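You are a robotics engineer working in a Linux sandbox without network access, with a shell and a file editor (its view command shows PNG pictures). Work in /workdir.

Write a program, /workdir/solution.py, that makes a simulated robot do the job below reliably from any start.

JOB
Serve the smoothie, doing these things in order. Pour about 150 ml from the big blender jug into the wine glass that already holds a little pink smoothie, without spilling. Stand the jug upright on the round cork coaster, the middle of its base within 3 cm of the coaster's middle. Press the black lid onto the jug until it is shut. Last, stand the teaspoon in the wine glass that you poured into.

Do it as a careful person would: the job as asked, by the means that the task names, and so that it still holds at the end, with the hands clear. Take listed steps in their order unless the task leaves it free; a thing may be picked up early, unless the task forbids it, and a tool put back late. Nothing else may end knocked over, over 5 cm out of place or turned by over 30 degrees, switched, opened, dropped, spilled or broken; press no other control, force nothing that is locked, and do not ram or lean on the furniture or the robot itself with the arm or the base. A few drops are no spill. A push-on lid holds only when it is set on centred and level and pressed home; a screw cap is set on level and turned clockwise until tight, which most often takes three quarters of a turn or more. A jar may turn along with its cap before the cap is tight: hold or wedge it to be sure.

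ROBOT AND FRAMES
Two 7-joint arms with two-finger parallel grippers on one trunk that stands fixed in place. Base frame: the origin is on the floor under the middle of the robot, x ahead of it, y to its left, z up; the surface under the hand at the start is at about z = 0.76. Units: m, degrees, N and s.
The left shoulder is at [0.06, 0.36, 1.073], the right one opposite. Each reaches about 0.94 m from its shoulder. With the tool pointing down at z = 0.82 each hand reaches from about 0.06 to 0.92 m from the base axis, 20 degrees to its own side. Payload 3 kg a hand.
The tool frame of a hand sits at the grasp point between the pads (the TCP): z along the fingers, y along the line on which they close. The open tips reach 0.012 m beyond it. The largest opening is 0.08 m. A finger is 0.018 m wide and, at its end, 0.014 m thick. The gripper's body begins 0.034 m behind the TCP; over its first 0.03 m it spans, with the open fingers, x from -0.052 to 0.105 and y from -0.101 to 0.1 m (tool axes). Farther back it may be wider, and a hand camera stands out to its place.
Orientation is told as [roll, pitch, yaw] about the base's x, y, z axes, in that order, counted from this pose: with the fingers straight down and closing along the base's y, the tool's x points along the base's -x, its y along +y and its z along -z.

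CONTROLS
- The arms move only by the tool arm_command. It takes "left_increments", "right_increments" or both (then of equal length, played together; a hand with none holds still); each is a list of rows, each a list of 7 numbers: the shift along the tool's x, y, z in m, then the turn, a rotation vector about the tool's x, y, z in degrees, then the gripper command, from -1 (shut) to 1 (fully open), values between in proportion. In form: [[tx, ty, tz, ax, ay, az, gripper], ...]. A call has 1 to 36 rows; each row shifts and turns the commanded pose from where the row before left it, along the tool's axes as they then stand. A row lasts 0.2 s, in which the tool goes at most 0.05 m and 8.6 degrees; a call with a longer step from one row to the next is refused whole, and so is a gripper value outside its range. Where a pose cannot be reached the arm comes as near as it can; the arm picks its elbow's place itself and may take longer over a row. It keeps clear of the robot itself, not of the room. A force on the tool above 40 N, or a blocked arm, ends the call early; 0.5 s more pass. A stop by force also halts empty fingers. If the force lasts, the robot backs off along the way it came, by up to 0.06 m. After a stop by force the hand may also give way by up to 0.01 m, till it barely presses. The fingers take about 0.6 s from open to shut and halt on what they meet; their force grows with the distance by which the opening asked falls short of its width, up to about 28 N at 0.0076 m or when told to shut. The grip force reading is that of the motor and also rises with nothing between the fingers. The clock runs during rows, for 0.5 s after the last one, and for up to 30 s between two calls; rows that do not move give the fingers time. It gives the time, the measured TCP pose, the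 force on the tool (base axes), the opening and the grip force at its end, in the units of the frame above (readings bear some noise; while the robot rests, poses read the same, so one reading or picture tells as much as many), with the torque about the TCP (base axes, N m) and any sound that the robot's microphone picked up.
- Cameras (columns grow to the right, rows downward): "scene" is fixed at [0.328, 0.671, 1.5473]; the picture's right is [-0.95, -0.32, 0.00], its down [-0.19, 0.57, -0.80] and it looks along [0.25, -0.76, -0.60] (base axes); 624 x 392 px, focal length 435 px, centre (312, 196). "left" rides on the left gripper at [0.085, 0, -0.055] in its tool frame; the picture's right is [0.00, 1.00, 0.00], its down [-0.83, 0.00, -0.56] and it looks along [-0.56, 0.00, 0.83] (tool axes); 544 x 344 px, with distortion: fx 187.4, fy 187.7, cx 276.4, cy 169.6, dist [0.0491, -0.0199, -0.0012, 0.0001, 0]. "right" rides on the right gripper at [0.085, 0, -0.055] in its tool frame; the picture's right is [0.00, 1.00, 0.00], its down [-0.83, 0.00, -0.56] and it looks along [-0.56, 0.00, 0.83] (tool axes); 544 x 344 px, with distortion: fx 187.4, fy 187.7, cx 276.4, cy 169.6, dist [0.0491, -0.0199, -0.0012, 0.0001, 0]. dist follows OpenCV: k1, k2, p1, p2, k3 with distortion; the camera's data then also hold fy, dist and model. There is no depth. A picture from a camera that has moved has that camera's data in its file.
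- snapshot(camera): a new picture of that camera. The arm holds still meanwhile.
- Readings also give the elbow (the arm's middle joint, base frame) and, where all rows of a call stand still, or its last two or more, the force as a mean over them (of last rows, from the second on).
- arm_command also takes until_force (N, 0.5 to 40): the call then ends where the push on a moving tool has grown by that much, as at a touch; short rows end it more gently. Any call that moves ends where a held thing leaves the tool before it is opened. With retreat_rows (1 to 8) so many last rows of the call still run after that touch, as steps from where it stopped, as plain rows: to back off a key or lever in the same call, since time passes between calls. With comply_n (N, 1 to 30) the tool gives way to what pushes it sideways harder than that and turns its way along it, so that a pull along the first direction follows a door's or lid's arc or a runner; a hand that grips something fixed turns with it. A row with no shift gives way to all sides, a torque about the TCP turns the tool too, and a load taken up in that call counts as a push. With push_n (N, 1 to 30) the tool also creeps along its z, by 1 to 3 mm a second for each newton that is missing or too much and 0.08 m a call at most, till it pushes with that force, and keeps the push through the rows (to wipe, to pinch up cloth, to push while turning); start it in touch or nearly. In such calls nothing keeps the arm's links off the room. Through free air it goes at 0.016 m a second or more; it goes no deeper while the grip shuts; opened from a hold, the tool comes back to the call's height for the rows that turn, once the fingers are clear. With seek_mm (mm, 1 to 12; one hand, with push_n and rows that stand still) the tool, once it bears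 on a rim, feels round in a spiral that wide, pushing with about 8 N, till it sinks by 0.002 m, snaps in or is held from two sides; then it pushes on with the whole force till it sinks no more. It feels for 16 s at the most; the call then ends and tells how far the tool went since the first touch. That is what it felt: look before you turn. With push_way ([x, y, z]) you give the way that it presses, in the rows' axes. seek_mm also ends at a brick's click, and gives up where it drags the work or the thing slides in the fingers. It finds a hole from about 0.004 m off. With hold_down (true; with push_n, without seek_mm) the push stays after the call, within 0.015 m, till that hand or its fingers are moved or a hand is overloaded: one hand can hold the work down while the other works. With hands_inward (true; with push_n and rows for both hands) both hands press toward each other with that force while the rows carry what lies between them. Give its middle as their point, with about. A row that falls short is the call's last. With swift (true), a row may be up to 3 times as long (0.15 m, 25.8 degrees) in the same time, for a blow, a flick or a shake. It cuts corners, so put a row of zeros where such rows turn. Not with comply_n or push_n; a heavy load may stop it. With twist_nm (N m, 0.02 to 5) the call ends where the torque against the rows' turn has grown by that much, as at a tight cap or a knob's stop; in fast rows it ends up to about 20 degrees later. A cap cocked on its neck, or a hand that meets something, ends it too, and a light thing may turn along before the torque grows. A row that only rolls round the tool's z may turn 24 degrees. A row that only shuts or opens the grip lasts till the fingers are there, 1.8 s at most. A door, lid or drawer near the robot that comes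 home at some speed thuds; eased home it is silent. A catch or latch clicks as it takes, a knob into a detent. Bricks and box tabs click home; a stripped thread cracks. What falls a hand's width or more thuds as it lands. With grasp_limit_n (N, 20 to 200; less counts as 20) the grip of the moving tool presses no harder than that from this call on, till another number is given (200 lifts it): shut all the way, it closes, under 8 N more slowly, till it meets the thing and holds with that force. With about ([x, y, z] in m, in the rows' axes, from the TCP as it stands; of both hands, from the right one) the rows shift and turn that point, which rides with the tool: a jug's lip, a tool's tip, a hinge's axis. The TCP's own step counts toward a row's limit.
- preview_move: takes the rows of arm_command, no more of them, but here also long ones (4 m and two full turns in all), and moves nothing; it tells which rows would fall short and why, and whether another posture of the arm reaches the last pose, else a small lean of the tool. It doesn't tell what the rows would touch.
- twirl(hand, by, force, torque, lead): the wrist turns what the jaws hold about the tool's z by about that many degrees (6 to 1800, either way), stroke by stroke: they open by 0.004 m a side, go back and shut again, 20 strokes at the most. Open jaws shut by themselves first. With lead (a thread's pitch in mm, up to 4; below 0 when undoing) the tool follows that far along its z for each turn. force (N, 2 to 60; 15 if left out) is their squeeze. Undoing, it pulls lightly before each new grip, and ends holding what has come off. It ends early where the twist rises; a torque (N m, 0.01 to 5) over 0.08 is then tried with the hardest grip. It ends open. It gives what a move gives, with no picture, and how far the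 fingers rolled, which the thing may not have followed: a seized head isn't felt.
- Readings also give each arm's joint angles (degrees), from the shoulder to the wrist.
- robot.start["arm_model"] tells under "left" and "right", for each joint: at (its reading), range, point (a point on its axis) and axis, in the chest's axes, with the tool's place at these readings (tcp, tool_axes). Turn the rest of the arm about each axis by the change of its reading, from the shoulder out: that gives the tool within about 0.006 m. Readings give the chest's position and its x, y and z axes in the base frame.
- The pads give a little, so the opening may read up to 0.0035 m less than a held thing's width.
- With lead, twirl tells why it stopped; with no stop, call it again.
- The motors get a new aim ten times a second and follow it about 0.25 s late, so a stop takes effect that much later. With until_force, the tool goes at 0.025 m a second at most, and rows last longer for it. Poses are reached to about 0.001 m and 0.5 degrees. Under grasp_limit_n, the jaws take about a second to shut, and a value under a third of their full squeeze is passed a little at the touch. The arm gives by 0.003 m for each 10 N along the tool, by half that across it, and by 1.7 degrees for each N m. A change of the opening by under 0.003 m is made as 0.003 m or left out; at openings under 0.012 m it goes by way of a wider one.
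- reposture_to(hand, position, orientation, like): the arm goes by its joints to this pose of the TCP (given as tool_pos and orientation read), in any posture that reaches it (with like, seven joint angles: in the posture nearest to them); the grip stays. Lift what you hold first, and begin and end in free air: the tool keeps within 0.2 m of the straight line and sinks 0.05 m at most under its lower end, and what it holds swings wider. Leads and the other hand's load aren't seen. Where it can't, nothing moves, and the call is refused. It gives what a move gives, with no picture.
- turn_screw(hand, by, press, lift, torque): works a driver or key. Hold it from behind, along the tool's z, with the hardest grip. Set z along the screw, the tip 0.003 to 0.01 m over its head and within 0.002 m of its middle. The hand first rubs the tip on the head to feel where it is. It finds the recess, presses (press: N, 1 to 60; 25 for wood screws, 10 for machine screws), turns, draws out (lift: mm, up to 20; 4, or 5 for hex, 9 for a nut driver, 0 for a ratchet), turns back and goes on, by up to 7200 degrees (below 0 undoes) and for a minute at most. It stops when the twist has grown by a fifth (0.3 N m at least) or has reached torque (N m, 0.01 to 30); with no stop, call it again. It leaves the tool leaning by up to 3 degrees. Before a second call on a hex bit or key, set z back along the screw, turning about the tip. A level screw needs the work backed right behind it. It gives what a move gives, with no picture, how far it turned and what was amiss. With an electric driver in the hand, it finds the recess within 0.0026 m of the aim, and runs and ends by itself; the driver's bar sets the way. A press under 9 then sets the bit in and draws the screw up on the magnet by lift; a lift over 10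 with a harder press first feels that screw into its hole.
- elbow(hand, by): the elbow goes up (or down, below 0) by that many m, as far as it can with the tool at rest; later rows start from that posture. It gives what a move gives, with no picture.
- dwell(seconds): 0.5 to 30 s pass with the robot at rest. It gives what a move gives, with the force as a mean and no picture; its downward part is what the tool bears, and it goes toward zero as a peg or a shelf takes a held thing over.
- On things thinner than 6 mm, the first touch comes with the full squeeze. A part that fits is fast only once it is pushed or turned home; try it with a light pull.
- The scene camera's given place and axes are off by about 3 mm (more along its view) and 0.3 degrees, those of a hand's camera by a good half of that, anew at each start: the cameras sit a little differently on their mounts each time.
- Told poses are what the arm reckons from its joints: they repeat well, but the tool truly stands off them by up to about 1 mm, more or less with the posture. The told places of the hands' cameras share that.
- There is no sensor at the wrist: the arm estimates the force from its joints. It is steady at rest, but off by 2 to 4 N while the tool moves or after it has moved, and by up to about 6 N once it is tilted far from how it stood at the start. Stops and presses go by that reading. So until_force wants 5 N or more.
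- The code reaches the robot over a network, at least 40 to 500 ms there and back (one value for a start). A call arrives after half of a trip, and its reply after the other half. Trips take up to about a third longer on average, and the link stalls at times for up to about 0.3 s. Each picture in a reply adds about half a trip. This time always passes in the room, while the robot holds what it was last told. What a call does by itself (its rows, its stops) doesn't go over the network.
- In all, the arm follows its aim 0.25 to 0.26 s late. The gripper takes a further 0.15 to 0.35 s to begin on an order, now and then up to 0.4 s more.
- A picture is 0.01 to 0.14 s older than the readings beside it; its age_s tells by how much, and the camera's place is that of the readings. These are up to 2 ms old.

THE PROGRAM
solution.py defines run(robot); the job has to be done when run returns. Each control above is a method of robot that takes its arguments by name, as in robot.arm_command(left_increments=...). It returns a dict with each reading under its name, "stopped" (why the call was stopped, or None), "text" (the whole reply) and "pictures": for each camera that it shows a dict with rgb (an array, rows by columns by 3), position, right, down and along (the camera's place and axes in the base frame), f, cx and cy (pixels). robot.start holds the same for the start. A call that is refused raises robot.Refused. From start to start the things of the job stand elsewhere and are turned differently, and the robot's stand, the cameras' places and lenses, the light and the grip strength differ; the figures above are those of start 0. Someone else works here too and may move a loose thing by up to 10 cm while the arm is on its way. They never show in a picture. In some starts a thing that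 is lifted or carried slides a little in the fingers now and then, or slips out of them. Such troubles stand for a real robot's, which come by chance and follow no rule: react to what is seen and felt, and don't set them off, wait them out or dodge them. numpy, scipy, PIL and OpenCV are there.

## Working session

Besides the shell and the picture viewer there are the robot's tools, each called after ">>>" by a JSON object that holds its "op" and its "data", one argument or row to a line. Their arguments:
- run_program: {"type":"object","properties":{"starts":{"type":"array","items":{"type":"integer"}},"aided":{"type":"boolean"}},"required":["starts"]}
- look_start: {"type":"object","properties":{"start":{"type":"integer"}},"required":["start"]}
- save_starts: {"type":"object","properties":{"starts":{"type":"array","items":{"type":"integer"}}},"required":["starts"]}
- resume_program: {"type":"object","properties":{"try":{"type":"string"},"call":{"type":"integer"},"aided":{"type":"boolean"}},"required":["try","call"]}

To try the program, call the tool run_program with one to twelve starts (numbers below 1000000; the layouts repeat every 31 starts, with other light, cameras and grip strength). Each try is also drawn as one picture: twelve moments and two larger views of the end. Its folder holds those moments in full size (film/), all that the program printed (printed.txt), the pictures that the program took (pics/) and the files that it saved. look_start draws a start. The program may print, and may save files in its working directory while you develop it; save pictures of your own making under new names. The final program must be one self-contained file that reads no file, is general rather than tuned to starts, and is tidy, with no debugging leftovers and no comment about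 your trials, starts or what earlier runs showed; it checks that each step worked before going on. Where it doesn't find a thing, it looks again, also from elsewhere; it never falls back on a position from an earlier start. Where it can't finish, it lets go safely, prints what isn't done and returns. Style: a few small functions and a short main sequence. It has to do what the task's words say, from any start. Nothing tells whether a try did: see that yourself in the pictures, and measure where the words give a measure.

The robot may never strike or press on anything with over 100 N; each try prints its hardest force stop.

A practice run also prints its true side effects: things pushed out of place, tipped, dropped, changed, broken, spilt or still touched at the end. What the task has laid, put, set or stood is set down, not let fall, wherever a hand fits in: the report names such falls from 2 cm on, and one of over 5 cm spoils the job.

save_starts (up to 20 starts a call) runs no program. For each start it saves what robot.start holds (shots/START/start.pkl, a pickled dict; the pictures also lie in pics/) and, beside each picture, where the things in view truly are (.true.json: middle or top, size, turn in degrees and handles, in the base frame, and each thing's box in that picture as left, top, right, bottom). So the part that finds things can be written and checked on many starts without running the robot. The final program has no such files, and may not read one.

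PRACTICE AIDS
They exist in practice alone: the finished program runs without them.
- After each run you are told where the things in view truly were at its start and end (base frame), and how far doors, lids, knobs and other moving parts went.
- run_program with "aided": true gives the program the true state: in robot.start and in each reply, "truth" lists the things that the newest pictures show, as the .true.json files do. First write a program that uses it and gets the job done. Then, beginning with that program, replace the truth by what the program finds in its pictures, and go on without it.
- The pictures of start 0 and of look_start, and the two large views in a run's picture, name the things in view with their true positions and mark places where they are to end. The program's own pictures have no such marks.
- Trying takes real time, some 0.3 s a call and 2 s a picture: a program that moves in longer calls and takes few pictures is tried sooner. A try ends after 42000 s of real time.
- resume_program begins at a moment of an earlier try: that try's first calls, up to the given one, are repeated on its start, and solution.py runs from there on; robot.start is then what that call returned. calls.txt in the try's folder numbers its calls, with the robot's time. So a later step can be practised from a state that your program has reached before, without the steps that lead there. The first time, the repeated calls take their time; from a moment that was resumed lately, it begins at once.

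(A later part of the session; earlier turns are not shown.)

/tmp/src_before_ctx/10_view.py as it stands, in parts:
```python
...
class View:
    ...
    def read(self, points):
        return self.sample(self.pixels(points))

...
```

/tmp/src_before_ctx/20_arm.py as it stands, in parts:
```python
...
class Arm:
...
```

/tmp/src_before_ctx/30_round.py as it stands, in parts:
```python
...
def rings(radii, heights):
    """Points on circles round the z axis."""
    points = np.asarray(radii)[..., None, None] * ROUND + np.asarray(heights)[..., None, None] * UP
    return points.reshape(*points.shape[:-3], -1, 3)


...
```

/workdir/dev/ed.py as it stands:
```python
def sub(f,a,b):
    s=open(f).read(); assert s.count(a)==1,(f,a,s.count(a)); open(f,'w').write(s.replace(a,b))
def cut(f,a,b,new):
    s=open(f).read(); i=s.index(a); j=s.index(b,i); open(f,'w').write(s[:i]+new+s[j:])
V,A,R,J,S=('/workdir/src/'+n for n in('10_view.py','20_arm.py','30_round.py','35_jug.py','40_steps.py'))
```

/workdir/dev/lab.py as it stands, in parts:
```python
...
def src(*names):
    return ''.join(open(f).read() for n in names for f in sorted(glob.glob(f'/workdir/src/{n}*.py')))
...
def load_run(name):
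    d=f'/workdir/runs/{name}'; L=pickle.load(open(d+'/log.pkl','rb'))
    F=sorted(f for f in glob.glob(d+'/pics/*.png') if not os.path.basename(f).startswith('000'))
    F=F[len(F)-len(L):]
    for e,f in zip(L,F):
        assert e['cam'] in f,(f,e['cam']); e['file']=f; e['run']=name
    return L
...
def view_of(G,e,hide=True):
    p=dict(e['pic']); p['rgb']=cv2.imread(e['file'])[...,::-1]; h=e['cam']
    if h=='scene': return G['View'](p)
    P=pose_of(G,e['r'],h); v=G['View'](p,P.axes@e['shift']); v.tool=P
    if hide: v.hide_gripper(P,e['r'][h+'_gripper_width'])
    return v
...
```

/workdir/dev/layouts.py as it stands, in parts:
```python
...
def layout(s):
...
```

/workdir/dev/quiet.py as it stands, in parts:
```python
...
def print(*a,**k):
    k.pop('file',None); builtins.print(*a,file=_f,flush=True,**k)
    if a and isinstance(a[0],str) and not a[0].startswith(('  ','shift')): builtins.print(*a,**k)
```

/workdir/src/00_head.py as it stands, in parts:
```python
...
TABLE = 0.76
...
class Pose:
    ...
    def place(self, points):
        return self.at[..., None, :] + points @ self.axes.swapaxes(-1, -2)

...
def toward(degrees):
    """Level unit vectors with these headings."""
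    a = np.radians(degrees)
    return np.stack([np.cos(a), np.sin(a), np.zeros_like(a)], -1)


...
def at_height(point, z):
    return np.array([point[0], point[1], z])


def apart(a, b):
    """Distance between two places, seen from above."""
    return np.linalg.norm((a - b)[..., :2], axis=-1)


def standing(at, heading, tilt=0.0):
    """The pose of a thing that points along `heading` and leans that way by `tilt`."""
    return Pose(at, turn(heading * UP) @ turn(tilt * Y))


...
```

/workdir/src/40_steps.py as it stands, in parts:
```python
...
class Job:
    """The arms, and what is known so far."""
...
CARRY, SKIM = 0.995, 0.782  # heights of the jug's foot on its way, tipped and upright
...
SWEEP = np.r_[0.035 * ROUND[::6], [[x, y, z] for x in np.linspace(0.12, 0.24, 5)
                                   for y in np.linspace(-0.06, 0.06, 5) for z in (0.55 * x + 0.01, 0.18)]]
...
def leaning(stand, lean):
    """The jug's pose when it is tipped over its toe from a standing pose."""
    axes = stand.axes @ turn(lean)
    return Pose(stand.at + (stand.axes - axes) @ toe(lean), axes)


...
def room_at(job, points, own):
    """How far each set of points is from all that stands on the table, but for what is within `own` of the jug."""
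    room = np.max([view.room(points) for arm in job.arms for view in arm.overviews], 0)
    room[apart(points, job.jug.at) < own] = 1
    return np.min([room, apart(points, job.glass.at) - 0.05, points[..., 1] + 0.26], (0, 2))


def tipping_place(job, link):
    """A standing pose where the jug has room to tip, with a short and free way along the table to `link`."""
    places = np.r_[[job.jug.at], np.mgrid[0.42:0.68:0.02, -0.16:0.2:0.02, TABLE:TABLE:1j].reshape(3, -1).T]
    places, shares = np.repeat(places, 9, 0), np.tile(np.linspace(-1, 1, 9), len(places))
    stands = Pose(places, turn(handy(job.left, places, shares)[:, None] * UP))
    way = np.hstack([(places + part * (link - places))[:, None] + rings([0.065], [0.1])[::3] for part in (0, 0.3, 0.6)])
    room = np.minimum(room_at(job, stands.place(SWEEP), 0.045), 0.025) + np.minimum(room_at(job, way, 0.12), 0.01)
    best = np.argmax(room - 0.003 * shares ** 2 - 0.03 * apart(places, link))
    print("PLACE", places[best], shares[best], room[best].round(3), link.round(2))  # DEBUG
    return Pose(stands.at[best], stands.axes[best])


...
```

```bash
cd /workdir; sed -n 330,620p src/40_steps.py; cat dev/p13.py dev/x22.py dev/x9.py
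```

```text
        if skim(job, on_coaster):
            job.track_coaster(job.right.look())
            inspect_jug(job)
            job.track_coaster(job.right.look())
            print("JUG OFF COASTER", job.jug.at - job.coaster.at)  # DEBUG
            if apart(job.jug.at, job.coaster.at) < 0.02:
                return
    raise Failed("the jug would not stand on the coaster")


# ---------------------------------------------------------------- pouring

SERVING = 150  # ml
# The lip holds the smoothie back, and then lets it go in a gush that only tipping back cuts off.
GUSH = 40  # ml a second
DASH = 7  # degrees of tipping back


def spouting(glass, heading, tilt):
    """The jug's pose with its lip just over the glass."""
    axes = standing(glass.at, heading, tilt).axes
    lip = glass.at - 0.012 * toward(heading) + (0.222 + 0.001 * max(0.0, 70 - tilt)) * UP
    return Pose(lip - axes @ LIP, axes)


def pouring_heading(left, glass):
    return left.bearing(glass.at) + np.interp(left.reach(glass.at), [0.87, 0.96], [-14, -28])


def dash(left, shift, further, seconds):
    """Shift the jug, tip it about its lip, wait, and tip it back to `further` degrees beyond where it was."""
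    steps = [0] + [(DASH + further) / 4] * 4 + [0] * round(seconds / 0.2) + [-DASH / 2] * 2 + [0] * 2
    rows = np.c_[np.zeros((len(steps), 3)), np.outer(steps, left.hold.axes[:, 1])]
    rows[0, :3] = shift @ left.pose.axes
    return left.command(rows, about=left.hold.place(LIP[None])[0].tolist())


def pour_dashes(job, heading):
    """Pour in dashes, each a little steeper and too short to overshoot, while the glass is there and the grip holds."""
    for _ in range(24):
        if not (seen := measure_glass(job.see_held_jug(), job.glass, job.level)):
            return
        job.glass, job.level = seen
        job.wanted = job.wanted or millilitres(job.level) + SERVING
        missing, aim = job.wanted - millilitres(job.level), spouting(job.glass, heading, job.held.tilt)
        miss = (aim.place(LIP[None]) - job.held.place(LIP[None]))[0]
        print("POUR tilt %.1f missing %.0f miss" % (job.held.tilt, missing), (miss * 1000).round())  # DEBUG
        if missing < 10 or job.slid or job.held.tilt > 90:
            return
        if np.linalg.norm(miss) > 0.018:
            job.left.carry(aim, pace=0.3)
        elif dash(job.left, 0.7 * miss, np.clip(missing / 25, 2, 4), np.clip(missing / GUSH - 0.5, 0, 2))["stopped"]:
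            return


def pour(job):
    def approach(glass):
        heading = pouring_heading(left, glass)
        right.park(glass.at)
        left.carry(spouting(glass, heading, 58) + 0.11 * UP, pace=0.6)
        right.come(right.watching(glass.at, heading - 62, 0.21, 1.09, 50))

    left, right = job.arms
    survey(job)
    for _ in range(5):
        if not job.aloft:
            pick_up_tipped(job)
        heading = pouring_heading(left, close_in(right, job.find_glass, "glass", approach, job.glass))
        for height in (0.04, 0.0):
            job.see_held_jug()
            left.carry(spouting(job.glass, heading, 60) + height * UP, pace=0.5)
        pour_dashes(job, heading)
        left.carry(spouting(job.glass, heading, 60), spouting(job.glass, heading, 58) + 0.02 * UP, pace=0.5)
        if job.wanted and millilitres(job.level) > job.wanted - 20:
            return
        if job.slid:
            put_down(job)
    raise Failed("too little came out of the jug")


# ---------------------------------------------------------------- the lid

KNOB = 0.035  # height of the grip on the knob over the lid's foot
ON_RIM = 0.223  # the lid's height over the jug's foot when it is caught on the rim
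PROBES = np.r_[np.zeros((1, 3)), 0.003 * ROUND[::6], 0.006 * ROUND[::3]]


def take_lid(job):
    def approach(lid):
        left.rise(1.06)
        left.come(left.roomiest(lid.at + 0.13 * UP, 0, 90, job.jug_posts() + [(job.glass.at, 0.04)])[0])

    left = job.left
    left.park()
    left.jaws(0.08)
    job.lid = close_in(left, find_lid, "lid", approach)
    grip = Pose(job.lid.at + KNOB * UP, left.pose.axes)
    left.go(grip + 0.08 * UP)
    left.ease(grip)
    left.take(job.lid, (0.034, 0.044), lambda: left.lay_down(grip))
    left.rise(1.1)


def press_lid(left, seat):
    """Lower the lid toward this pose, and press it if it sinks in; tells whether it snapped shut."""
    left.rise(seat.at[2] + KNOB + 0.012)
    left.carry(seat + 0.01 * UP)
    left.heard = ""
    left.feel((seat + -0.02 * UP) @ left.hold.inverse(), 8)
    if not left.holding:
        raise Failed("the lid left the fingers")
    sunk = seat.at[2] - (left.pose @ left.hold).at[2]
    if sunk > 0.003:
        left.command([np.zeros(6)] * 15, push_n=30)
    print("LID sunk %.4f" % sunk, ((left.pose @ left.hold).at - seat.at).round(4), left.heard)  # DEBUG
    return "snap" in left.heard


def sight_rim(job):
    """The jug's exact pose, seen from where the lid goes on; if it has left the coaster, it is put back."""
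    left, right = job.arms
    for _ in range(2):
        left.park()
        right.come(right.watching(job.jug.at, -100, 0.24, 1.14, 25))
        left.come(down(job.jug.at + 0.33 * UP))
        if jug := job.jug_in_place(left, right):
            return jug
        stand_jug(job)
    raise Failed("the jug does not stay on the coaster")


def shut_jug(job):
    """Hold the lid over the jug, and try it at and around the middle till it snaps shut."""
    left, right = job.arms
    middle = sight_rim(job).at
    middle = middle - 0.0015 * toward(left.bearing(middle))  # the arm gives way outward as it presses
    take_lid(job)
    left.carry(standing(at_height(middle, 1.065), 0), standing(middle + (ON_RIM + 0.04) * UP, 0))
    if not job.jug_in_place(right):
        raise Failed("the jug has been moved")
    left.hold = left.pose.inverse() @ adjust([left.look()], LID, job.held, left.pose, [0.005, 0, 0, 0, 0, 0])[0]
    print("LID hold", left.hold.at.round(4))  # DEBUG
    if not any(press_lid(left, standing(middle + probe + ON_RIM * UP, 0)) for probe in PROBES):
        raise Failed("the lid did not snap shut")
    left.let_go(0.08)
    left.park()


# ---------------------------------------------------------------- the spoon

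HANDOVER = down([0.52, 0, 1.15], 80, 50)
SPOON_END = np.array([-0.053, 0, 0.011])  # where the left hand takes over, in the right hand's frame
SPOON_REACH = 0.128  # from there to the tip of the bowl
LEAN = 10  # degrees off the upright at which the spoon goes into the glass


def spoon_grip(right, spoon, posts):
    """A grip at the spoon's middle if the hand has room for it, else the roomiest one; tells which it is."""
    grips = [right.roomiest(spoon.place(np.array([[x, 0, 0.0135]]))[0], spoon.heading + flip, 48, posts)
             for flip in (0, 180) for x in (0.005, 0.05, -0.045)]
    proper = grips[0][1] > 0.004
    return (grips[0] if proper else max(grips, key=lambda grip: grip[1]))[0], proper


def take_spoon(job):
    """Pinch the lying spoon with the right hand; if it lies too close to something, first pull it clear."""
    def approach(spoon):
        right.come(right.aloft(down(spoon.at), 1.22))
        posts.extend((at, 0.037) for at in find_glassware(right.look(), spoon.at))
        right.come(spoon_grip(right, spoon, posts)[0] + 0.1 * UP)

    right, posts = job.right, job.jug_posts()
    right.park()
    right.jaws(0.05)
    spoon = find_spoon([right.look()]) or find_spoon([job.left.look()])
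    for _ in range(3):
        spoon = close_in(right, find_spoon, "spoon", approach, spoon)
        grip, proper = spoon_grip(right, spoon, posts)
        print("SPOON skew", round(wrapped(grip.heading - spoon.heading)), proper, [p[0].round(3) for p in posts[2:]])  # DEBUG
        right.come(grip + 0.09 * UP)
        if right.feel(grip, 7) and right.pose.at[2] > grip.at[2] + 0.004:
            raise Failed("the hand met something on its way to the spoon")
        if proper:
            right.take(spoon, (0.001, 0.012), lambda: right.lay_down(grip))
            return spoon
        pull = -0.08 * toward(right.bearing(spoon.at))
        right.jaws(0)
        right.ease(grip + pull)
        right.let_go(0.05)
        spoon += pull
    raise Failed("the hand has no room at the spoon")


def hand_over_spoon(job, spoon, tip):
    """Pass the spoon to the left hand, so that it hangs nearly upright when that hand is tipped by `tip`."""
    left, right = job.arms
    end = down(HANDOVER.place(SPOON_END[None])[0], 80, 50 - 90 - tip + LEAN)
    right.come(HANDOVER)
    left.jaws(0.04)
    left.come(end.backed(0.06))
    left.go(end, pace=0.4)
    left.take(spoon, (0.001, 0.014), lambda: left.lay_down(down(job.lid.at + [-0.06, 0, 0.07], 0, 50 - tip + LEAN)))
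    right.let_go(0.048)
    left.go(left.pose + [0, 0.15, 0.06])
    right.park()


def stand_spoon(job):
    def dipped(glass, height):
        """The left hand's pose with the spoon's tip at this height, in line with the glass."""
        heading = left.bearing(glass.at)
        along = down(glass.at, heading, LEAN).axes[:, 2]
        return down(glass.at + height * UP - SPOON_REACH * along, heading + 180, -tip)

    def approach(glass):
        short = -(tip - 10) / 800 * toward(left.bearing(glass.at))  # so that the fingers don't hide the glass
        left.come(dipped(glass, 0.3) + short, 1.25)
        left.go(dipped(glass, 0.26) + short, pace=0.5)

    left, right = job.arms
    left.park()
    tip = np.interp(left.reach(job.glass.at), [0.74, 0.95], [10, 57])
    hand_over_spoon(job, take_spoon(job), tip)
    for _ in range(3):
        glass = close_in(left, job.find_glass, "glass", approach, job.glass)
        left.go(dipped(glass, 0.22), dipped(glass, 0.125), pace=0.3)
        left.feel(dipped(glass, 0.1), 5)
        if smoothie_at(left.look(), glass, job.level):
            break
        left.go(dipped(glass, 0.26), pace=0.3)
    else:
        raise Failed("the spoon did not get into the glass")
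    left.let_go(0.04)
    left.jaws(0.08)
    if not smoothie_at(left.look(), glass, job.level):
        raise Failed("the glass is not where it stood")
    left.park(glass.at)
    if find_spoon([left.look()]) or find_spoon([right.look()]):
        raise Failed("the spoon lies on the table")


# ---------------------------------------------------------------- the job

STEPS = [(pour, "pouring 150 ml into the glass"), (stand_jug, "standing the jug on the coaster"),
         (shut_jug, "pressing the lid on"), (stand_spoon, "standing the spoon in the glass")]


def free_hands(job):
    """Put back what the hands still hold, and get them clear; tells whether that worked."""
    def laden(arm):
        return arm.holding or (job.aloft and arm is job.left)

    for _ in range(3):
        for arm in sorted(job.arms, key=laden):
            with suppress(Failed, arm.robot.Refused):
                if laden(arm):
                    arm.put_back()
                elif arm.pose.at[2] < CLEAR - 0.01 or arm.width < 0.03:
                    arm.let_go()
                arm.park()
        if not any(map(laden, job.arms)):
            return True
    return False


def attempt(step, job):
    for _ in range(4):
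        try:
            step(job)
            return True
        except (Failed, job.left.robot.Refused) as trouble:
            print(f"Trouble: {trouble}.")
            if not free_hands(job):
                break
    return False


def run(robot):
    job = Job(robot)
    for done, (step, _) in enumerate(STEPS):
        if not attempt(step, job):
            print("Not done: " + "; ".join(name for _, name in STEPS[done:]) + ".")
            return
    print("The smoothie is served.")
from lab import *
G={}; exec(src('00','10','20','30','35','40')+open('/workdir/dev/aid.py').read(),G); globals().update({k:v for k,v in G.items() if not k.startswith('__')})
ims=[]
for run in sys.argv[1:]:
    L=load_run(run); s=int(run.split('start')[1])%31; Y_=layout(s)
    ov=[e for e in L if e['n']<45 and e['hold'] is None and e['r'][e['cam']+'_tool_pos'][2]>1.18]
    job=Job.__new__(Job); job.left,job.right=job.arms=[Arm.__new__(Arm),Arm.__new__(Arm)]; job.left.side='left'; job.aloft=False
    job.left.overviews=[view_of(G,e) for e in ov]; job.right.overviews=[]
    job.jug=standing(at_height(Y_['blender jug']['centre'],TABLE)+0.031*Y,90); job.glass=standing(at_height(Y_['wine glass']['centre'],TABLE),0); C=at_height(Y_['coaster']['centre'],TABLE+0.006)
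    print(run,len(ov),'jug',job.jug.at[:2],'old',[l.strip() for l in open(f'/workdir/runs/{run}/full.txt') if l.startswith('PLACE')][:1])
    sv=[e for e in ov if e['cam']=='left'][:2]
    fits=[]
    G['believed']=lambda p,f,l: fits.append('%.2f/%.0f'%(f,1000*apart(p.at,C)))
    for e in sv: find_coaster(job.without_jug([view_of(G,e)]))
    v=view_of(G,sv[0]); im=canvas(v,1)
    a=tipping_place(job,job.jug.at); b=tipping_place(job,C); print('   coaster fits',fits)
    dots(im,v,a.place(SWEEP),(255,0,0),1); dots(im,v,b.place(SWEEP),(0,0,255),1); ims.append(label(im[:,90:460],run))
grid(ims,4)

def _tell(job,tag):
    l=job.left; v=job.right.look(); t=_t([v],'blender jug'); J=jugfull(t) if t.get('tilt',0)>=1 else true_jug([v]); g=J.inverse()@l.pose
    r=l.robot.last
    bar=(l.pose.inverse()@J).place(handle_line()); k=np.clip(np.argmin(np.linalg.norm(bar,axis=1)),1,23); d=unit(bar[k+1]-bar[k-1]); c=bar[k]-d*bar[k,0]/d[0]
    z=g.axes[:,2]; job.skew=np.degrees(np.arctan2(z[0],z[1]))
    P=g.place(np.array([[-0.02,0.08,-0.034]]))[0]; gap=np.hypot(P[0],P[1])-0.0516-0.091*P[2]
    print('T',tag,'lean %.0f %.0f'%tuple(J.lean[:2]),'w%.0f sk%.0f dip%.0f ro%.0f z%.0f h%.0f gap%.0f'%(l.width*1000,job.skew,np.degrees(np.arcsin(z[2])),np.degrees(np.arcsin(g.axes[2,1])),c[2]*1000,g.at[2]*1000,gap*1000))
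    l.hold=l.pose.inverse()@J
    return J
def sg(roll,skew,dip,short=0.003,h=0.145): return Pose([-0.119,-short,h], turn(-skew*UP)@turn(dip*X)@turn(-roll*Y)@np.c_[UP,X,Y])
def _cycle(job,stand,cand,pre,legs=8):
    l=job.left; J=true_jug([job.right.look()]); grip=J@sg(*cand)
    print('== cand',cand,pre)
    l.go(grip.backed(0.05)); print('T touch',l.feel(grip,10)); l.take(J,(0.015,0.06),None); job.aloft=True; _tell(job,'grip')
    l.command(l.rows([Pose(l.pose.at+0.03*UP,turn(pre*J.axes[:,0])@l.pose.axes)],0.15)); _tell(job,'lift')
    for k in range(legs):
        l.command(l.rows([l.pose+(0.14 if k%2==0 else -0.14)*UP],0.5)); _tell(job,'leg %d'%k)
        if l.width<0.001: raise Failed('lost')
        if job.skew>17: break
    set_down(job,stand)
def _begin(robot,stand):
    job=_job(robot); l=job.left; l.opening=0
    job.see_held_jug=lambda: _tell(job,'see')
    _tell(job,'start'); job.aloft=True
    set_down(job,stand); return job
def _run(robot):
    stand=standing([0.517,0.059,TABLE],-50); job=_begin(robot,stand)
    for cand,pre in (((45,6,11),3),((52,4,6),4),((40,16,0),9)): _cycle(job,stand,cand,pre)

def _job(robot):
    global camera_shift
    camera_shift=lambda *a: np.zeros(3)
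    robot.start={**robot.start,'pictures':{'left':None,'right':None}}
    job=Job(robot)
    for a in job.arms: a.opening=0 if a.width<0.045 else a.width
    return job
def _run(robot):
    job=_job(robot); job.right.park(); job.jug=true_jug([job.right.look()])
    print('spoon',attempt(stand_spoon,job))
```

```bash
cd /workdir; cat dev/lab.py; cat dev/log.py dev/quiet.py dev/aid.py; ls runs | tr '\n' ' '; cat mk.sh
```

```text
import sys,pickle,json,glob,os; sys.path.insert(0,'/workdir/dev')
import numpy as np, cv2
np.set_printoptions(precision=4, suppress=True, linewidth=200)
from cam import tile
from layouts import layout
def src(*names):
    return ''.join(open(f).read() for n in names for f in sorted(glob.glob(f'/workdir/src/{n}*.py')))
def start(s): return pickle.load(open(f'/workdir/shots/{s}/start.pkl','rb'))
def canvas(v,k=2): return cv2.resize(v.picture['rgb'][...,::-1],None,fx=k,fy=k,interpolation=cv2.INTER_CUBIC)
def dots(im,v,P,col=(0,255,0),k=2,r=1):
    for u in v.pixels(np.asarray(P,float).reshape(-1,3)):
        if np.all(np.abs(u)<3000): cv2.circle(im,tuple(int(round(a)) for a in (u+0.5)*k-0.5),r,col,-1)
    return im
def start_view(G,st,h):
    from scipy.spatial.transform import Rotation
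    P=G['Pose'](st[h+'_tool_pos'],Rotation.from_euler('xyz',st[h+'_orientation'],degrees=True).as_matrix()@np.diag([-1.,1,-1])); w=st[h+'_gripper_width']
    v=G['View'](st['pictures'][h],P.axes@G['camera_shift'](st['pictures'][h],P,w)); v.hide_gripper(P,w); return v
def load_run(name):
    d=f'/workdir/runs/{name}'; L=pickle.load(open(d+'/log.pkl','rb'))
    F=sorted(f for f in glob.glob(d+'/pics/*.png') if not os.path.basename(f).startswith('000'))
    F=F[len(F)-len(L):]
    for e,f in zip(L,F):
        assert e['cam'] in f,(f,e['cam']); e['file']=f; e['run']=name
    return L
def pose_of(G,r,h):
    from scipy.spatial.transform import Rotation
    return G['Pose'](r[h+'_tool_pos'],Rotation.from_euler('xyz',r[h+'_orientation'],degrees=True).as_matrix()@np.diag([-1.,1,-1]))
def view_of(G,e,hide=True):
    p=dict(e['pic']); p['rgb']=cv2.imread(e['file'])[...,::-1]; h=e['cam']
    if h=='scene': return G['View'](p)
    P=pose_of(G,e['r'],h); v=G['View'](p,P.axes@e['shift']); v.tool=P
    if hide: v.hide_gripper(P,e['r'][h+'_gripper_width'])
    return v
def grid(ims,cols,out='a'):
    h=max(i.shape[0] for i in ims); w=max(i.shape[1] for i in ims); M=np.zeros((-(-len(ims)//cols)*h,cols*w,3),np.uint8)
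    for k,i in enumerate(ims): r,c=divmod(k,cols); M[r*h:r*h+i.shape[0],c*w:c*w+i.shape[1]]=i
    cv2.imwrite(f'/workdir/v/{out}.png',M)
def label(im,t):
    im=np.ascontiguousarray(im); cv2.putText(im,str(t),(3,14),0,0.5,(0,255,255),1); return im

# ---- practice only: logging
import pickle, sys, traceback
np.set_printoptions(precision=4, suppress=True, linewidth=200)
LOG=[]; ARMS={}; NCALL=[0]
def _stack(): return '>'.join(f.name for f in traceback.extract_stack() if f.name not in('<module>','_stack','call','look','run','_run','<lambda>','<listcomp>') and 'solution' in f.filename)
class Spy:
    def __init__(s,r): s.r=r; s.start=r.start; s.Refused=r.Refused; s.last=r.start
    def __getattr__(s,n):
        def call(**kw):
            NCALL[0]+=1
            try: r=getattr(s.r,n)(**kw)
            except s.r.Refused as e: print('REFUSED',NCALL[0],n,e,str(kw)[:0]); raise
            s.last={**s.last,**r}
            if n=='snapshot':
                p=r['pictures'][kw['camera']]; p['truth']=r.get('truth'); p['n']=NCALL[0]
                LOG.append(dict(n=NCALL[0],cam=kw['camera'],where=_stack(),r={k:v for k,v in s.last.items() if k not in('pictures','text','arm_model')},pic={k:v for k,v in p.items() if k!='rgb'},shift=ARMS[kw['camera']].shift if kw['camera'] in ARMS else None,hold=None if 'left' not in ARMS or ARMS['left'].hold is None else (ARMS['left'].hold.at,ARMS['left'].hold.axes)))
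            elif n!='preview_move':
                h=kw.get('hand') or ('right' if 'right_increments' in kw else 'left')
                print('  %3d %5.1f'%(NCALL[0],r['time']),_stack(),h[0],len(kw.get(h+'_increments',[])),'p',r[h+'_tool_pos'],'q',[round(x) for x in r[h+'_joint angles']],'F',r[h+'_contact_force'],'w',r[h+'_gripper_width'],r[h+'_gripper_force'],r.get('stopped') and 'STOP '+r['stopped'][:70] or '',r.get('heard') and 'HEARD %s'%r['heard'] or '')
            return r
        return call
_init=Arm.__init__
def _i(s,robot,side): _init(s,robot,side); ARMS[side]=s; print('shift',side,s.shift)
Arm.__init__=_i
_run=run
def run(robot):
    try: _run(Spy(robot))
    except Exception as e: print('FAILED',repr(e)); traceback.print_exc(file=sys.stdout)
    finally: pickle.dump(LOG,open('log.pkl','wb'))
FIT=[0]
def believed(pose,fit,least):
    FIT[0]=fit; name=sys._getframe(1).f_code.co_name; p=pose[0] if isinstance(pose,tuple) else pose
    print('      %s fit %.2f'%(name,fit),'' if fit>least else 'NO',p.at.round(3),'%.0f'%p.heading)
    return pose if fit>least else None

import builtins
_f=open('full.txt','w')
def print(*a,**k):
    k.pop('file',None); builtins.print(*a,file=_f,flush=True,**k)
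    if a and isinstance(a[0],str) and not a[0].startswith(('  ','shift')): builtins.print(*a,**k)

# ---- practice only: truth in place of the finders
def _t(views,name,ok=lambda t:True):
    for v in views:
        for t in v.picture['truth'] or []:
            if t['name']==name and ok(t): return t
def jugfull(t):
    from scipy.optimize import least_squares
    c=np.array(t['centre']); d=np.array(t['handles'][0])-c
    M=lambda x: turn(x[0]*UP)@turn(x[1]*Y)@turn(x[2]*X)
    def res(x):
        R=M(x)
        return np.r_[(R@[-0.088,0,0.042]-d)/0.0005,((x[0]-t['yaw']+180)%360-180)/0.3*max(0.1,abs(np.cos(np.radians(x[1])))),(np.degrees(np.arccos(min(1,R[2,2])))-t['tilt'])/0.3,x[2]/20]
    R=M(least_squares(res,[t['yaw'],t['tilt']*0.9,0.5]).x)
    return Pose(c+R@[0.031,0,-0.1125],R)
def true_jug(views,*a):
    t=_t(views,'blender jug')
    return t and standing(np.array(t['centre'])+0.031*toward(t['yaw'])-0.1125*UP,t['yaw'])
def true_hold(views,left):
    t=_t(views,'blender jug')
    if t is None: print('no jug truth'); return left.hold
    J=jugfull(t); h=left.pose.inverse()@J; g=h.inverse()
    print('        jug tilt %.1f heading %.1f'%(J.tilt,J.heading),'tcp',g.at,'z',g.axes[:,2].round(2),'y',g.axes[:,1].round(2),'w',left.width)
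    return h
def true_glass(views,*a):
    t=_t(views,'wine glass',lambda t:not(t['yaw']==-90 and t['centre'][1]<-0.15))
    return t and standing(at_height(t['centre'],TABLE),0)
def true_coaster(views):
    t=_t(views,'coaster')
    return t and standing(at_height(t['centre'],TABLE+0.006),0)
def true_lid(views):
    t=_t(views,'blender lid')
    return t and standing(at_height(t['handles'][0],TABLE),0)
def true_spoon(views):
    t=_t(views,'teaspoon')
    return t and standing(at_height(t['centre'],TABLE),t['yaw']+180)
003_start0 004_start25 005_start25 006_start25 007_start25 008_start25 009_start25 010_start25 011_start25 012_start25 013_start25 014_start25 015_start25 016_start25 017_start25 018_start0 019_start0 020_start0 021_start0 022_start1 022_start10 022_start11 022_start12 022_start2 022_start3 022_start4 022_start5 022_start6 022_start7 022_start8 022_start9 023_start3 023_start8 024_start8 025_start8 026_start21 026_start8 027_start21 027_start8 028_start8 029_start8 030_start0 030_start10 030_start13 030_start15 030_start2 030_start27 030_start4 030_start6 031_start21 031_start6 032_start21 033_start21 034_start21 035_start21 036_start21 037_start11 037_start2 038_start2 039_start33 039_start42 040_start42 040_start50 040_start52 040_start59 041_start42 041_start45 041_start52 041_start60 042_start52 042_start65 042_start70 042_start72 042_start77 042_start92 043_start70 044_start70 045_start65 045_start92 046_start65 047_start65 048_start65 049_start65 #!/bin/bash
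cd /workdir; cat src/*.py "$@" > solution.py; python3 -m py_compile solution.py
```

View /workdir/v/a.png

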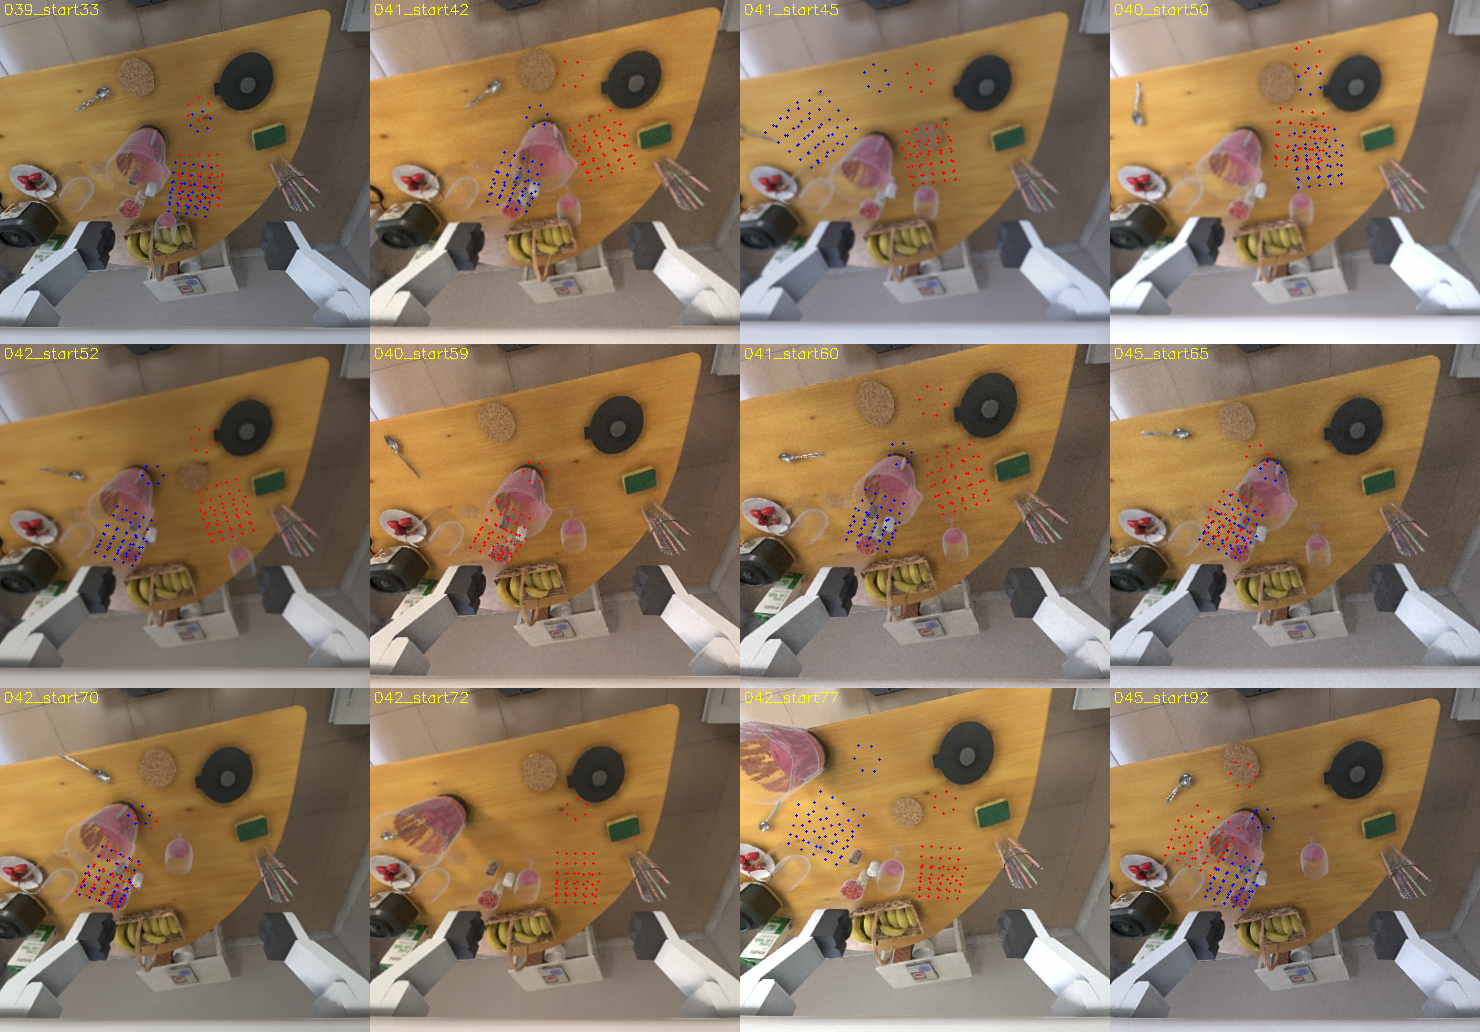

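```bash
cd /workdir; cat dev/layouts.py; python3 - <<'E'
import sys; sys.path.insert(0,'dev')
from layouts import layout
import numpy as np
for k,v in layout(3).items(): print(k,{a:b for a,b in v.items() if a in('centre','size','yaw')})
for s in range(31):
    L=layout(s); print(s,*['%s(%.2f,%.2f)'%(n[:3],*L[n]['centre'][:2]) for n in('blender jug','coaster','wine glass','teaspoon','blender lid')], L['blender jug']['yaw'])
E
```

```text
import json,os,numpy as np
def layout(s):
    th={}
    for c in('scene','left','right'):
        for t in json.load(open(f'/workdir/shots/{s}/pics/000_{c}.true.json'))['things']:
            n=t['name']
            if n=='wine glass' and t['yaw']==-90 and t['centre'][1]<-0.15: n='empty'
            th[n]=t
    return th
blender jug {'centre': [0.616, 0.0, 0.873], 'size': [0.205, 0.143, 0.225], 'yaw': 90.0}
wine glass {'centre': [0.851, 0.148, 0.86], 'size': [0.077, 0.077, 0.2], 'yaw': 106.0}
coaster {'centre': [0.458, -0.027, 0.763], 'size': [0.1, 0.1, 0.006], 'yaw': -82.0}
teaspoon {'centre': [0.453, -0.242, 0.767], 'size': [0.14, 0.029, 0.014], 'yaw': 81.0}
empty {'centre': [0.725, -0.245, 0.86], 'size': [0.077, 0.077, 0.2], 'yaw': -90.0}Traceback (most recent call last):
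  File "<stdin>", line 6, in <module>
KeyError: 'blender lid'
```

```bash
cd /workdir; python3 - <<'E'
import sys; sys.path.insert(0,'dev')
from layouts import layout
import numpy as np
from lab import *
for s in range(31):
    L=layout(s); print(s,*['%s(%.2f,%.2f)'%(n[:9],*L[n]['centre'][:2]) for n in L if n!='empty'], L['blender jug']['yaw'])
L=load_run('045_start92')
seen={}
for e in L:
    for t in e['pic']['truth'] or []: seen[(t['name'],tuple(np.round(t['size'],2)))]=t
for k,t in seen.items(): print(k,t['centre'],t['size'],t['yaw'])
E
```

```text
0 blender j(0.57,-0.13) wine glas(0.84,0.04) coaster(0.57,0.06) teaspoon(0.41,-0.17) 90.0
1 blender j(0.70,-0.03) wine glas(0.74,0.31) coaster(0.63,0.16) teaspoon(0.60,-0.31) 90.0
2 blender j(0.65,-0.05) wine glas(0.94,-0.02) coaster(0.46,-0.00) teaspoon(0.50,-0.15) 90.0
3 blender j(0.62,0.00) wine glas(0.85,0.15) coaster(0.46,-0.03) teaspoon(0.45,-0.24) 90.0
4 blender j(0.57,-0.08) wine glas(0.67,0.25) coaster(0.40,0.00) teaspoon(0.55,-0.26) tall glas(0.67,-0.34) shot glas(0.73,-0.11) paper str(0.79,0.39) 90.0
5 blender j(0.63,0.09) wine glas(0.81,0.06) coaster(0.46,0.14) teaspoon(0.56,-0.32) 90.0
6 blender j(0.55,-0.20) wine glas(0.73,0.15) coaster(0.43,0.06) teaspoon(0.56,-0.40) 90.0
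7 blender j(0.62,-0.13) wine glas(0.82,0.26) coaster(0.50,0.07) teaspoon(0.45,-0.15) 90.0
8 blender j(0.59,-0.11) wine glas(0.68,0.09) coaster(0.48,0.06) teaspoon(0.44,-0.14) 90.0
9 blender j(0.53,-0.04) wine glas(0.81,0.21) coaster(0.39,0.13) teaspoon(0.52,-0.34) 90.0
10 blender j(0.55,-0.24) wine glas(0.78,-0.01) coaster(0.49,0.09) teaspoon(0.60,-0.43) 90.0
11 blender j(0.64,0.04) wine glas(0.86,0.11) coaster(0.46,0.09) teaspoon(0.49,-0.08) 90.0
12 blender j(0.48,-0.13) wine glas(0.65,0.07) coaster(0.40,0.06) teaspoon(0.39,-0.38) tall glas(0.67,-0.40) 90.0
13 blender j(0.65,-0.07) wine glas(0.68,0.20) coaster(0.50,0.12) teaspoon(0.57,-0.32) 90.0
14 blender j(0.66,-0.09) wine glas(0.81,0.08) coaster(0.66,0.11) teaspoon(0.55,-0.46) blender l(0.53,0.29) 90.0
15 blender j(0.40,-0.19) wine glas(0.74,-0.01) coaster(0.61,0.06) teaspoon(0.55,-0.38) tall glas(0.67,-0.40) 90.0
16 blender j(0.54,-0.28) wine glas(0.69,0.17) coaster(0.65,-0.01) teaspoon(0.43,-0.40) 90.0
17 blender j(0.62,-0.08) wine glas(0.87,0.18) coaster(0.47,0.04) teaspoon(0.55,-0.35) 90.0
18 blender j(0.60,-0.13) wine glas(0.80,0.01) coaster(0.49,0.05) teaspoon(0.46,-0.28) 90.0
19 blender j(0.64,-0.09) wine glas(0.85,0.09) coaster(0.49,0.09) teaspoon(0.48,-0.34) tall glas(0.72,-0.34) 90.0
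20 blender j(0.57,-0.03) wine glas(0.72,0.30) coaster(0.44,0.16) teaspoon(0.47,-0.31) tall glas(0.67,-0.29) 90.0
21 blender j(0.62,-0.08) wine glas(0.92,0.25) coaster(0.65,0.13) teaspoon(0.56,-0.29) tall glas(0.72,-0.34) 90.0
22 blender j(0.65,-0.09) wine glas(0.79,0.17) coaster(0.56,0.12) teaspoon(0.45,-0.07) 90.0
23 blender j(0.57,0.07) wine glas(0.70,0.24) coaster(0.41,0.05) teaspoon(0.44,-0.25) 90.0
24 blender j(0.60,-0.20) wine glas(0.70,0.17) coaster(0.52,0.09) teaspoon(0.46,-0.09) 90.0
25 blender j(0.54,0.04) wine glas(0.85,0.16) coaster(0.70,0.11) teaspoon(0.52,-0.24) 90.0
26 blender j(0.63,-0.09) wine glas(0.70,0.26) coaster(0.62,0.11) teaspoon(0.48,-0.14) tall glas(0.72,-0.34) 90.0
27 blender j(0.47,-0.14) wine glas(0.67,-0.03) coaster(0.58,0.12) teaspoon(0.56,-0.35) 90.0
28 blender j(0.64,-0.02) wine glas(0.78,0.14) coaster(0.46,-0.03) teaspoon(0.51,-0.35) 90.0
29 blender j(0.60,-0.01) wine glas(0.82,0.17) coaster(0.42,0.01) teaspoon(0.51,-0.26) tall glas(0.67,-0.34) 90.0
30 blender j(0.62,-0.08) wine glas(0.71,0.15) coaster(0.45,-0.01) teaspoon(0.49,-0.23) 90.0Traceback (most recent call last):
  File "<stdin>", line 10, in <module>
KeyError: 'size'
```

```bash
cd /workdir; python3 - <<'E'
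import sys; sys.path.insert(0,'dev')
from lab import *
for run in ('045_start92','042_start52'):
    L=load_run(run)
    seen={}
    for e in L[:14]:
        for t in e['pic']['truth'] or []: seen[(t['name'],tuple(np.round(t.get('centre',[0]),2)))]=t
    for k,t in seen.items(): print(k[0],t.get('centre'),t.get('size'),t.get('yaw'))
    print()
E
ls runs/045_start92; cat runs/045_start92/report* 2>/dev/null | head -50
```

```text
blender jug [0.62, -0.081, 0.873] [0.205, 0.143, 0.225] 90.0
wine glass [0.709, 0.15, 0.86] [0.077, 0.077, 0.2] 176.0
coaster [0.453, -0.013, 0.763] [0.1, 0.1, 0.006] 108.0
teaspoon [0.486, -0.227, 0.767] [0.14, 0.029, 0.014] 118.0
wine glass [0.725, -0.245, 0.86] [0.077, 0.077, 0.2] -90.0
blender lid [0.528, 0.292, 0.782] [0.162, 0.147, 0.045] -90.0
paper straw [0.823, 0.386, 0.868] [0.197, 0.006, 0.006] -84.0
paper straw [0.802, 0.441, 0.868] [0.197, 0.006, 0.006] 134.0
paper straw [0.835, 0.389, 0.868] [0.197, 0.006, 0.006] -50.0
paper straw [0.842, 0.396, 0.868] [0.197, 0.006, 0.006] -37.0
shot glass of chia seeds [0.778, -0.108, 0.798] [0.039, 0.039, 0.077] -90.0
shot glass of sesame seeds [0.841, -0.063, 0.798] [0.039, 0.039, 0.077] -90.0
shot glass of hemp seeds [0.878, -0.116, 0.798] [0.039, 0.039, 0.077] -90.0
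sponge [0.705, 0.375, 0.776] None None
dish of goji berries [0.915, -0.17, 0.797] [0.086, 0.086, 0.074] -90.0
tall glass [0.72, -0.345, 0.835] [0.064, 0.062, 0.15] -90.0
strawberry [0.723, -0.476, 0.781] [0.039, 0.034, 0.029] -70.0
blender jug [0.603, -0.02, 0.873] [0.205, 0.143, 0.225] -56.0
blender jug [0.59, -0.026, 1.091] [0.205, 0.143, 0.225] -63.0
blender jug [0.579, 0.093, 1.114] [0.205, 0.143, 0.225] -23.0

blender jug [0.62, -0.081, 0.873] [0.205, 0.143, 0.225] 90.0
wine glass [0.919, 0.254, 0.86] [0.077, 0.077, 0.2] 26.0
coaster [0.646, 0.132, 0.763] [0.1, 0.1, 0.006] 166.0
teaspoon [0.559, -0.289, 0.767] [0.14, 0.029, 0.014] 69.0
wine glass [0.725, -0.245, 0.86] [0.077, 0.077, 0.2] -90.0
shot glass of chia seeds [0.778, -0.108, 0.798] [0.039, 0.039, 0.077] -90.0
shot glass of sesame seeds [0.841, -0.063, 0.798] [0.039, 0.039, 0.077] -90.0
blender lid [0.528, 0.292, 0.782] [0.162, 0.147, 0.045] -90.0
shot glass of hemp seeds [0.878, -0.116, 0.798] [0.039, 0.039, 0.077] -90.0
sponge [0.705, 0.375, 0.776] None None
paper straw [0.823, 0.386, 0.868] [0.197, 0.006, 0.006] -84.0
dish of goji berries [0.915, -0.17, 0.797] [0.086, 0.086, 0.074] -90.0
tall glass [0.72, -0.345, 0.835] [0.064, 0.062, 0.15] -90.0
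strawberry [0.723, -0.476, 0.781] [0.039, 0.034, 0.029] -70.0
blender jug [0.604, -0.022, 0.873] [0.205, 0.143, 0.225] -56.0
blender jug [0.59, -0.026, 0.901] [0.205, 0.143, 0.225] -64.0
paper straw [0.835, 0.389, 0.868] [0.197, 0.006, 0.006] -50.0
blender jug [0.603, -0.022, 1.106] [0.205, 0.143, 0.225] -57.0

calls.txt
film
film.png
full.txt
log.pkl
pics
printed.txt
solution.py
```

```bash
cd /workdir; python3 - <<'E'
import sys; sys.path.insert(0,'/workdir/dev')
from ed import *
sub(S,'''    best = np.argmax(room - 0.003 * shares ** 2 - 0.03 * apart(places, link))
''','''    room += np.minimum(apart(places, job.coaster.at) - 0.115, 0)
    best = np.argmax(room - 0.003 * shares ** 2 - 0.03 * apart(places, link))
''')
E
cat > dev/p14.py <<'E'
from lab import *
G={}; exec(src('00','10','20','30','35','40')+open('/workdir/dev/aid.py').read(),G); globals().update({k:v for k,v in G.items() if not k.startswith('__')})
G['print']=lambda *a: None
body=rings(np.r_[0.047,0.047,0.0516+0.091*np.linspace(0.045,0.225,12)],np.r_[0,0.02,np.linspace(0.045,0.225,12)])
def things(L):
    seen={}
    for e in L[:9]:
        for t in e['pic']['truth'] or []:
            if t.get('size') and t['name'] not in('blender jug','paper straw'): seen[(t['name'],tuple(np.round(t['centre'],2)))]=t
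    return list(seen.values())
def clear(P,T):
    best=(9,'')
    for t in T:
        c=np.array(t['centre']); top=c[2]+t['size'][2]/2
        if t['name']=='teaspoon': d=np.min([apart(P,c+k*toward(t['yaw'])) for k in np.linspace(-0.06,0.06,7)],0)-0.012
        else: d=apart(P,c)-t['size'][0]/2
        d=np.hypot(np.maximum(d,0),np.maximum(P[:,2]-top,0)).min()
        best=min(best,(round(d,3),t['name']))
    return best
for run in sys.argv[1:]:
    L=load_run(run); s=int(run.split('start')[1])%31; Y_=layout(s); T=things(L)
    job=Job.__new__(Job); job.left,job.right=job.arms=[Arm.__new__(Arm),Arm.__new__(Arm)]; job.left.side='left'; job.aloft=False
    job.glass=standing(at_height(Y_['wine glass']['centre'],TABLE),0); job.coaster=standing(at_height(Y_['coaster']['centre'],TABLE+0.006),0)
    job.jug=standing(at_height(Y_['blender jug']['centre'],TABLE)+0.031*Y,90); out=[]
    n0=min([e['n'] for e in L if e['hold'] is not None]+[999])
    for nmax,link in ((n0,job.jug.at),(130,job.coaster.at)):
        ov=[e for e in L if e['n']<nmax and (e['hold'] is None or e['cam']=='right') and e['r'][e['cam']+'_tool_pos'][2]>1.18]
        job.left.overviews=[view_of(G,e) for e in ov]; job.right.overviews=[]
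        a=tipping_place(job,link)
        P=np.vstack([leaning(a,t*Y).place(body) for t in np.linspace(0,55,12)])
        W=np.vstack([at_height(a.at+k*(link-a.at),SKIM)+body for k in np.linspace(0,1,12)])
        out.append('%d (%.2f %.2f %4.0f) d%.2f room %.3f true %s way %s'%(len(ov),*a.at[:2],a.heading,apart(a.at,link),room_at(job,a.place(SWEEP)[None],0.045)[0],'%.3f %s'%clear(P,T),'%.3f %s'%clear(W,[t for t in T if t['name'] not in('coaster','teaspoon')])))
    print(run,s,'\n   ',out[0],'\n   ',out[1])
E
OMP_NUM_THREADS=1 python3 dev/p14.py 039_start33 041_start42 041_start45 040_start50 042_start52 040_start59 041_start60 045_start65 042_start70 042_start72 042_start77 045_start92
```

```text
039_start33 2 
    5 (0.62 0.16  -21) d0.18 room 0.026 true 0.024 blender lid way 0.033 blender lid 
    24 (0.58 0.06  -51) d0.13 room 0.026 true 0.031 shot glass of chia seeds way 0.104 blender lid
041_start42 11 
    5 (0.58 0.06  -32) d0.06 room 0.005 true 0.012 shot glass of chia seeds way 0.118 wine glass 
    20 (0.58 0.08  -53) d0.12 room 0.019 true 0.027 coaster way 0.123 blender lid
041_start45 14 
    6 (0.46 0.00  -65) d0.20 room 0.017 true 0.093 wine glass way 0.056 shot glass of chia seeds 
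    20 (0.52 0.02  -65) d0.17 room 0.025 true 0.056 wine glass way 0.052 wine glass
040_start50 19 
    5 (0.64 0.00  -46) d0.06 room 0.004 true 0.000 shot glass of chia seeds way 0.072 shot glass of chia seeds 
    18 (0.44 -0.02  -43) d0.12 room 0.033 true 0.019 coaster way 0.077 blender lid
042_start52 21 
    5 (0.62 0.00  -39) d0.05 room 0.004 true 0.000 shot glass of chia seeds way 0.092 shot glass of chia seeds 
    19 (0.52 0.00  -56) d0.18 room 0.025 true 0.037 wine glass way 0.066 blender lid
040_start59 28 
    6 (0.62 0.04  -44) d0.03 room 0.010 true 0.008 shot glass of chia seeds way 0.082 wine glass 
    18 (0.64 0.06  -54) d0.20 room 0.012 true 0.008 shot glass of chia seeds way 0.055 wine glass
041_start60 29 
    5 (0.56 0.04  -33) d0.04 room 0.009 true 0.011 shot glass of chia seeds way 0.107 shot glass of chia seeds 
    16 (0.48 0.12  -31) d0.13 room 0.024 true 0.032 coaster way 0.042 blender lid
045_start65 3 
    5 (0.62 0.03  -51) d0.00 room 0.010 true 0.009 shot glass of chia seeds way 0.137 shot glass of chia seeds 
    13 (0.52 0.08  -48) d0.12 room 0.020 true 0.027 coaster way 0.079 blender lid
042_start70 8 
    5 (0.60 -0.04  -39) d0.04 room 0.013 true 0.006 shot glass of chia seeds way 0.044 wine glass 
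    26 (0.56 -0.02  -37) d0.12 room 0.025 true 0.020 coaster way 0.055 wine glass
042_start72 10 
    6 (0.62 0.18  -11) d0.39 room 0.026 true 0.000 blender lid way 0.000 blender lid 
    20 (0.50 -0.04  -37) d0.13 room 0.023 true 0.029 coaster way 0.032 blender lid
042_start77 15 
    6 (0.44 -0.02  -43) d0.15 room 0.021 true 0.078 shot glass of chia seeds way 0.130 blender lid 
    20 (0.60 0.18  -15) d0.12 room 0.040 true 0.001 blender lid way 0.009 blender lid
045_start92 30 
    5 (0.62 0.00  -39) d0.05 room 0.004 true 0.000 shot glass of chia seeds way 0.068 wine glass 
    12 (0.58 0.04  -29) d0.14 room 0.021 true 0.023 shot glass of chia seeds way 0.063 wine glass
```

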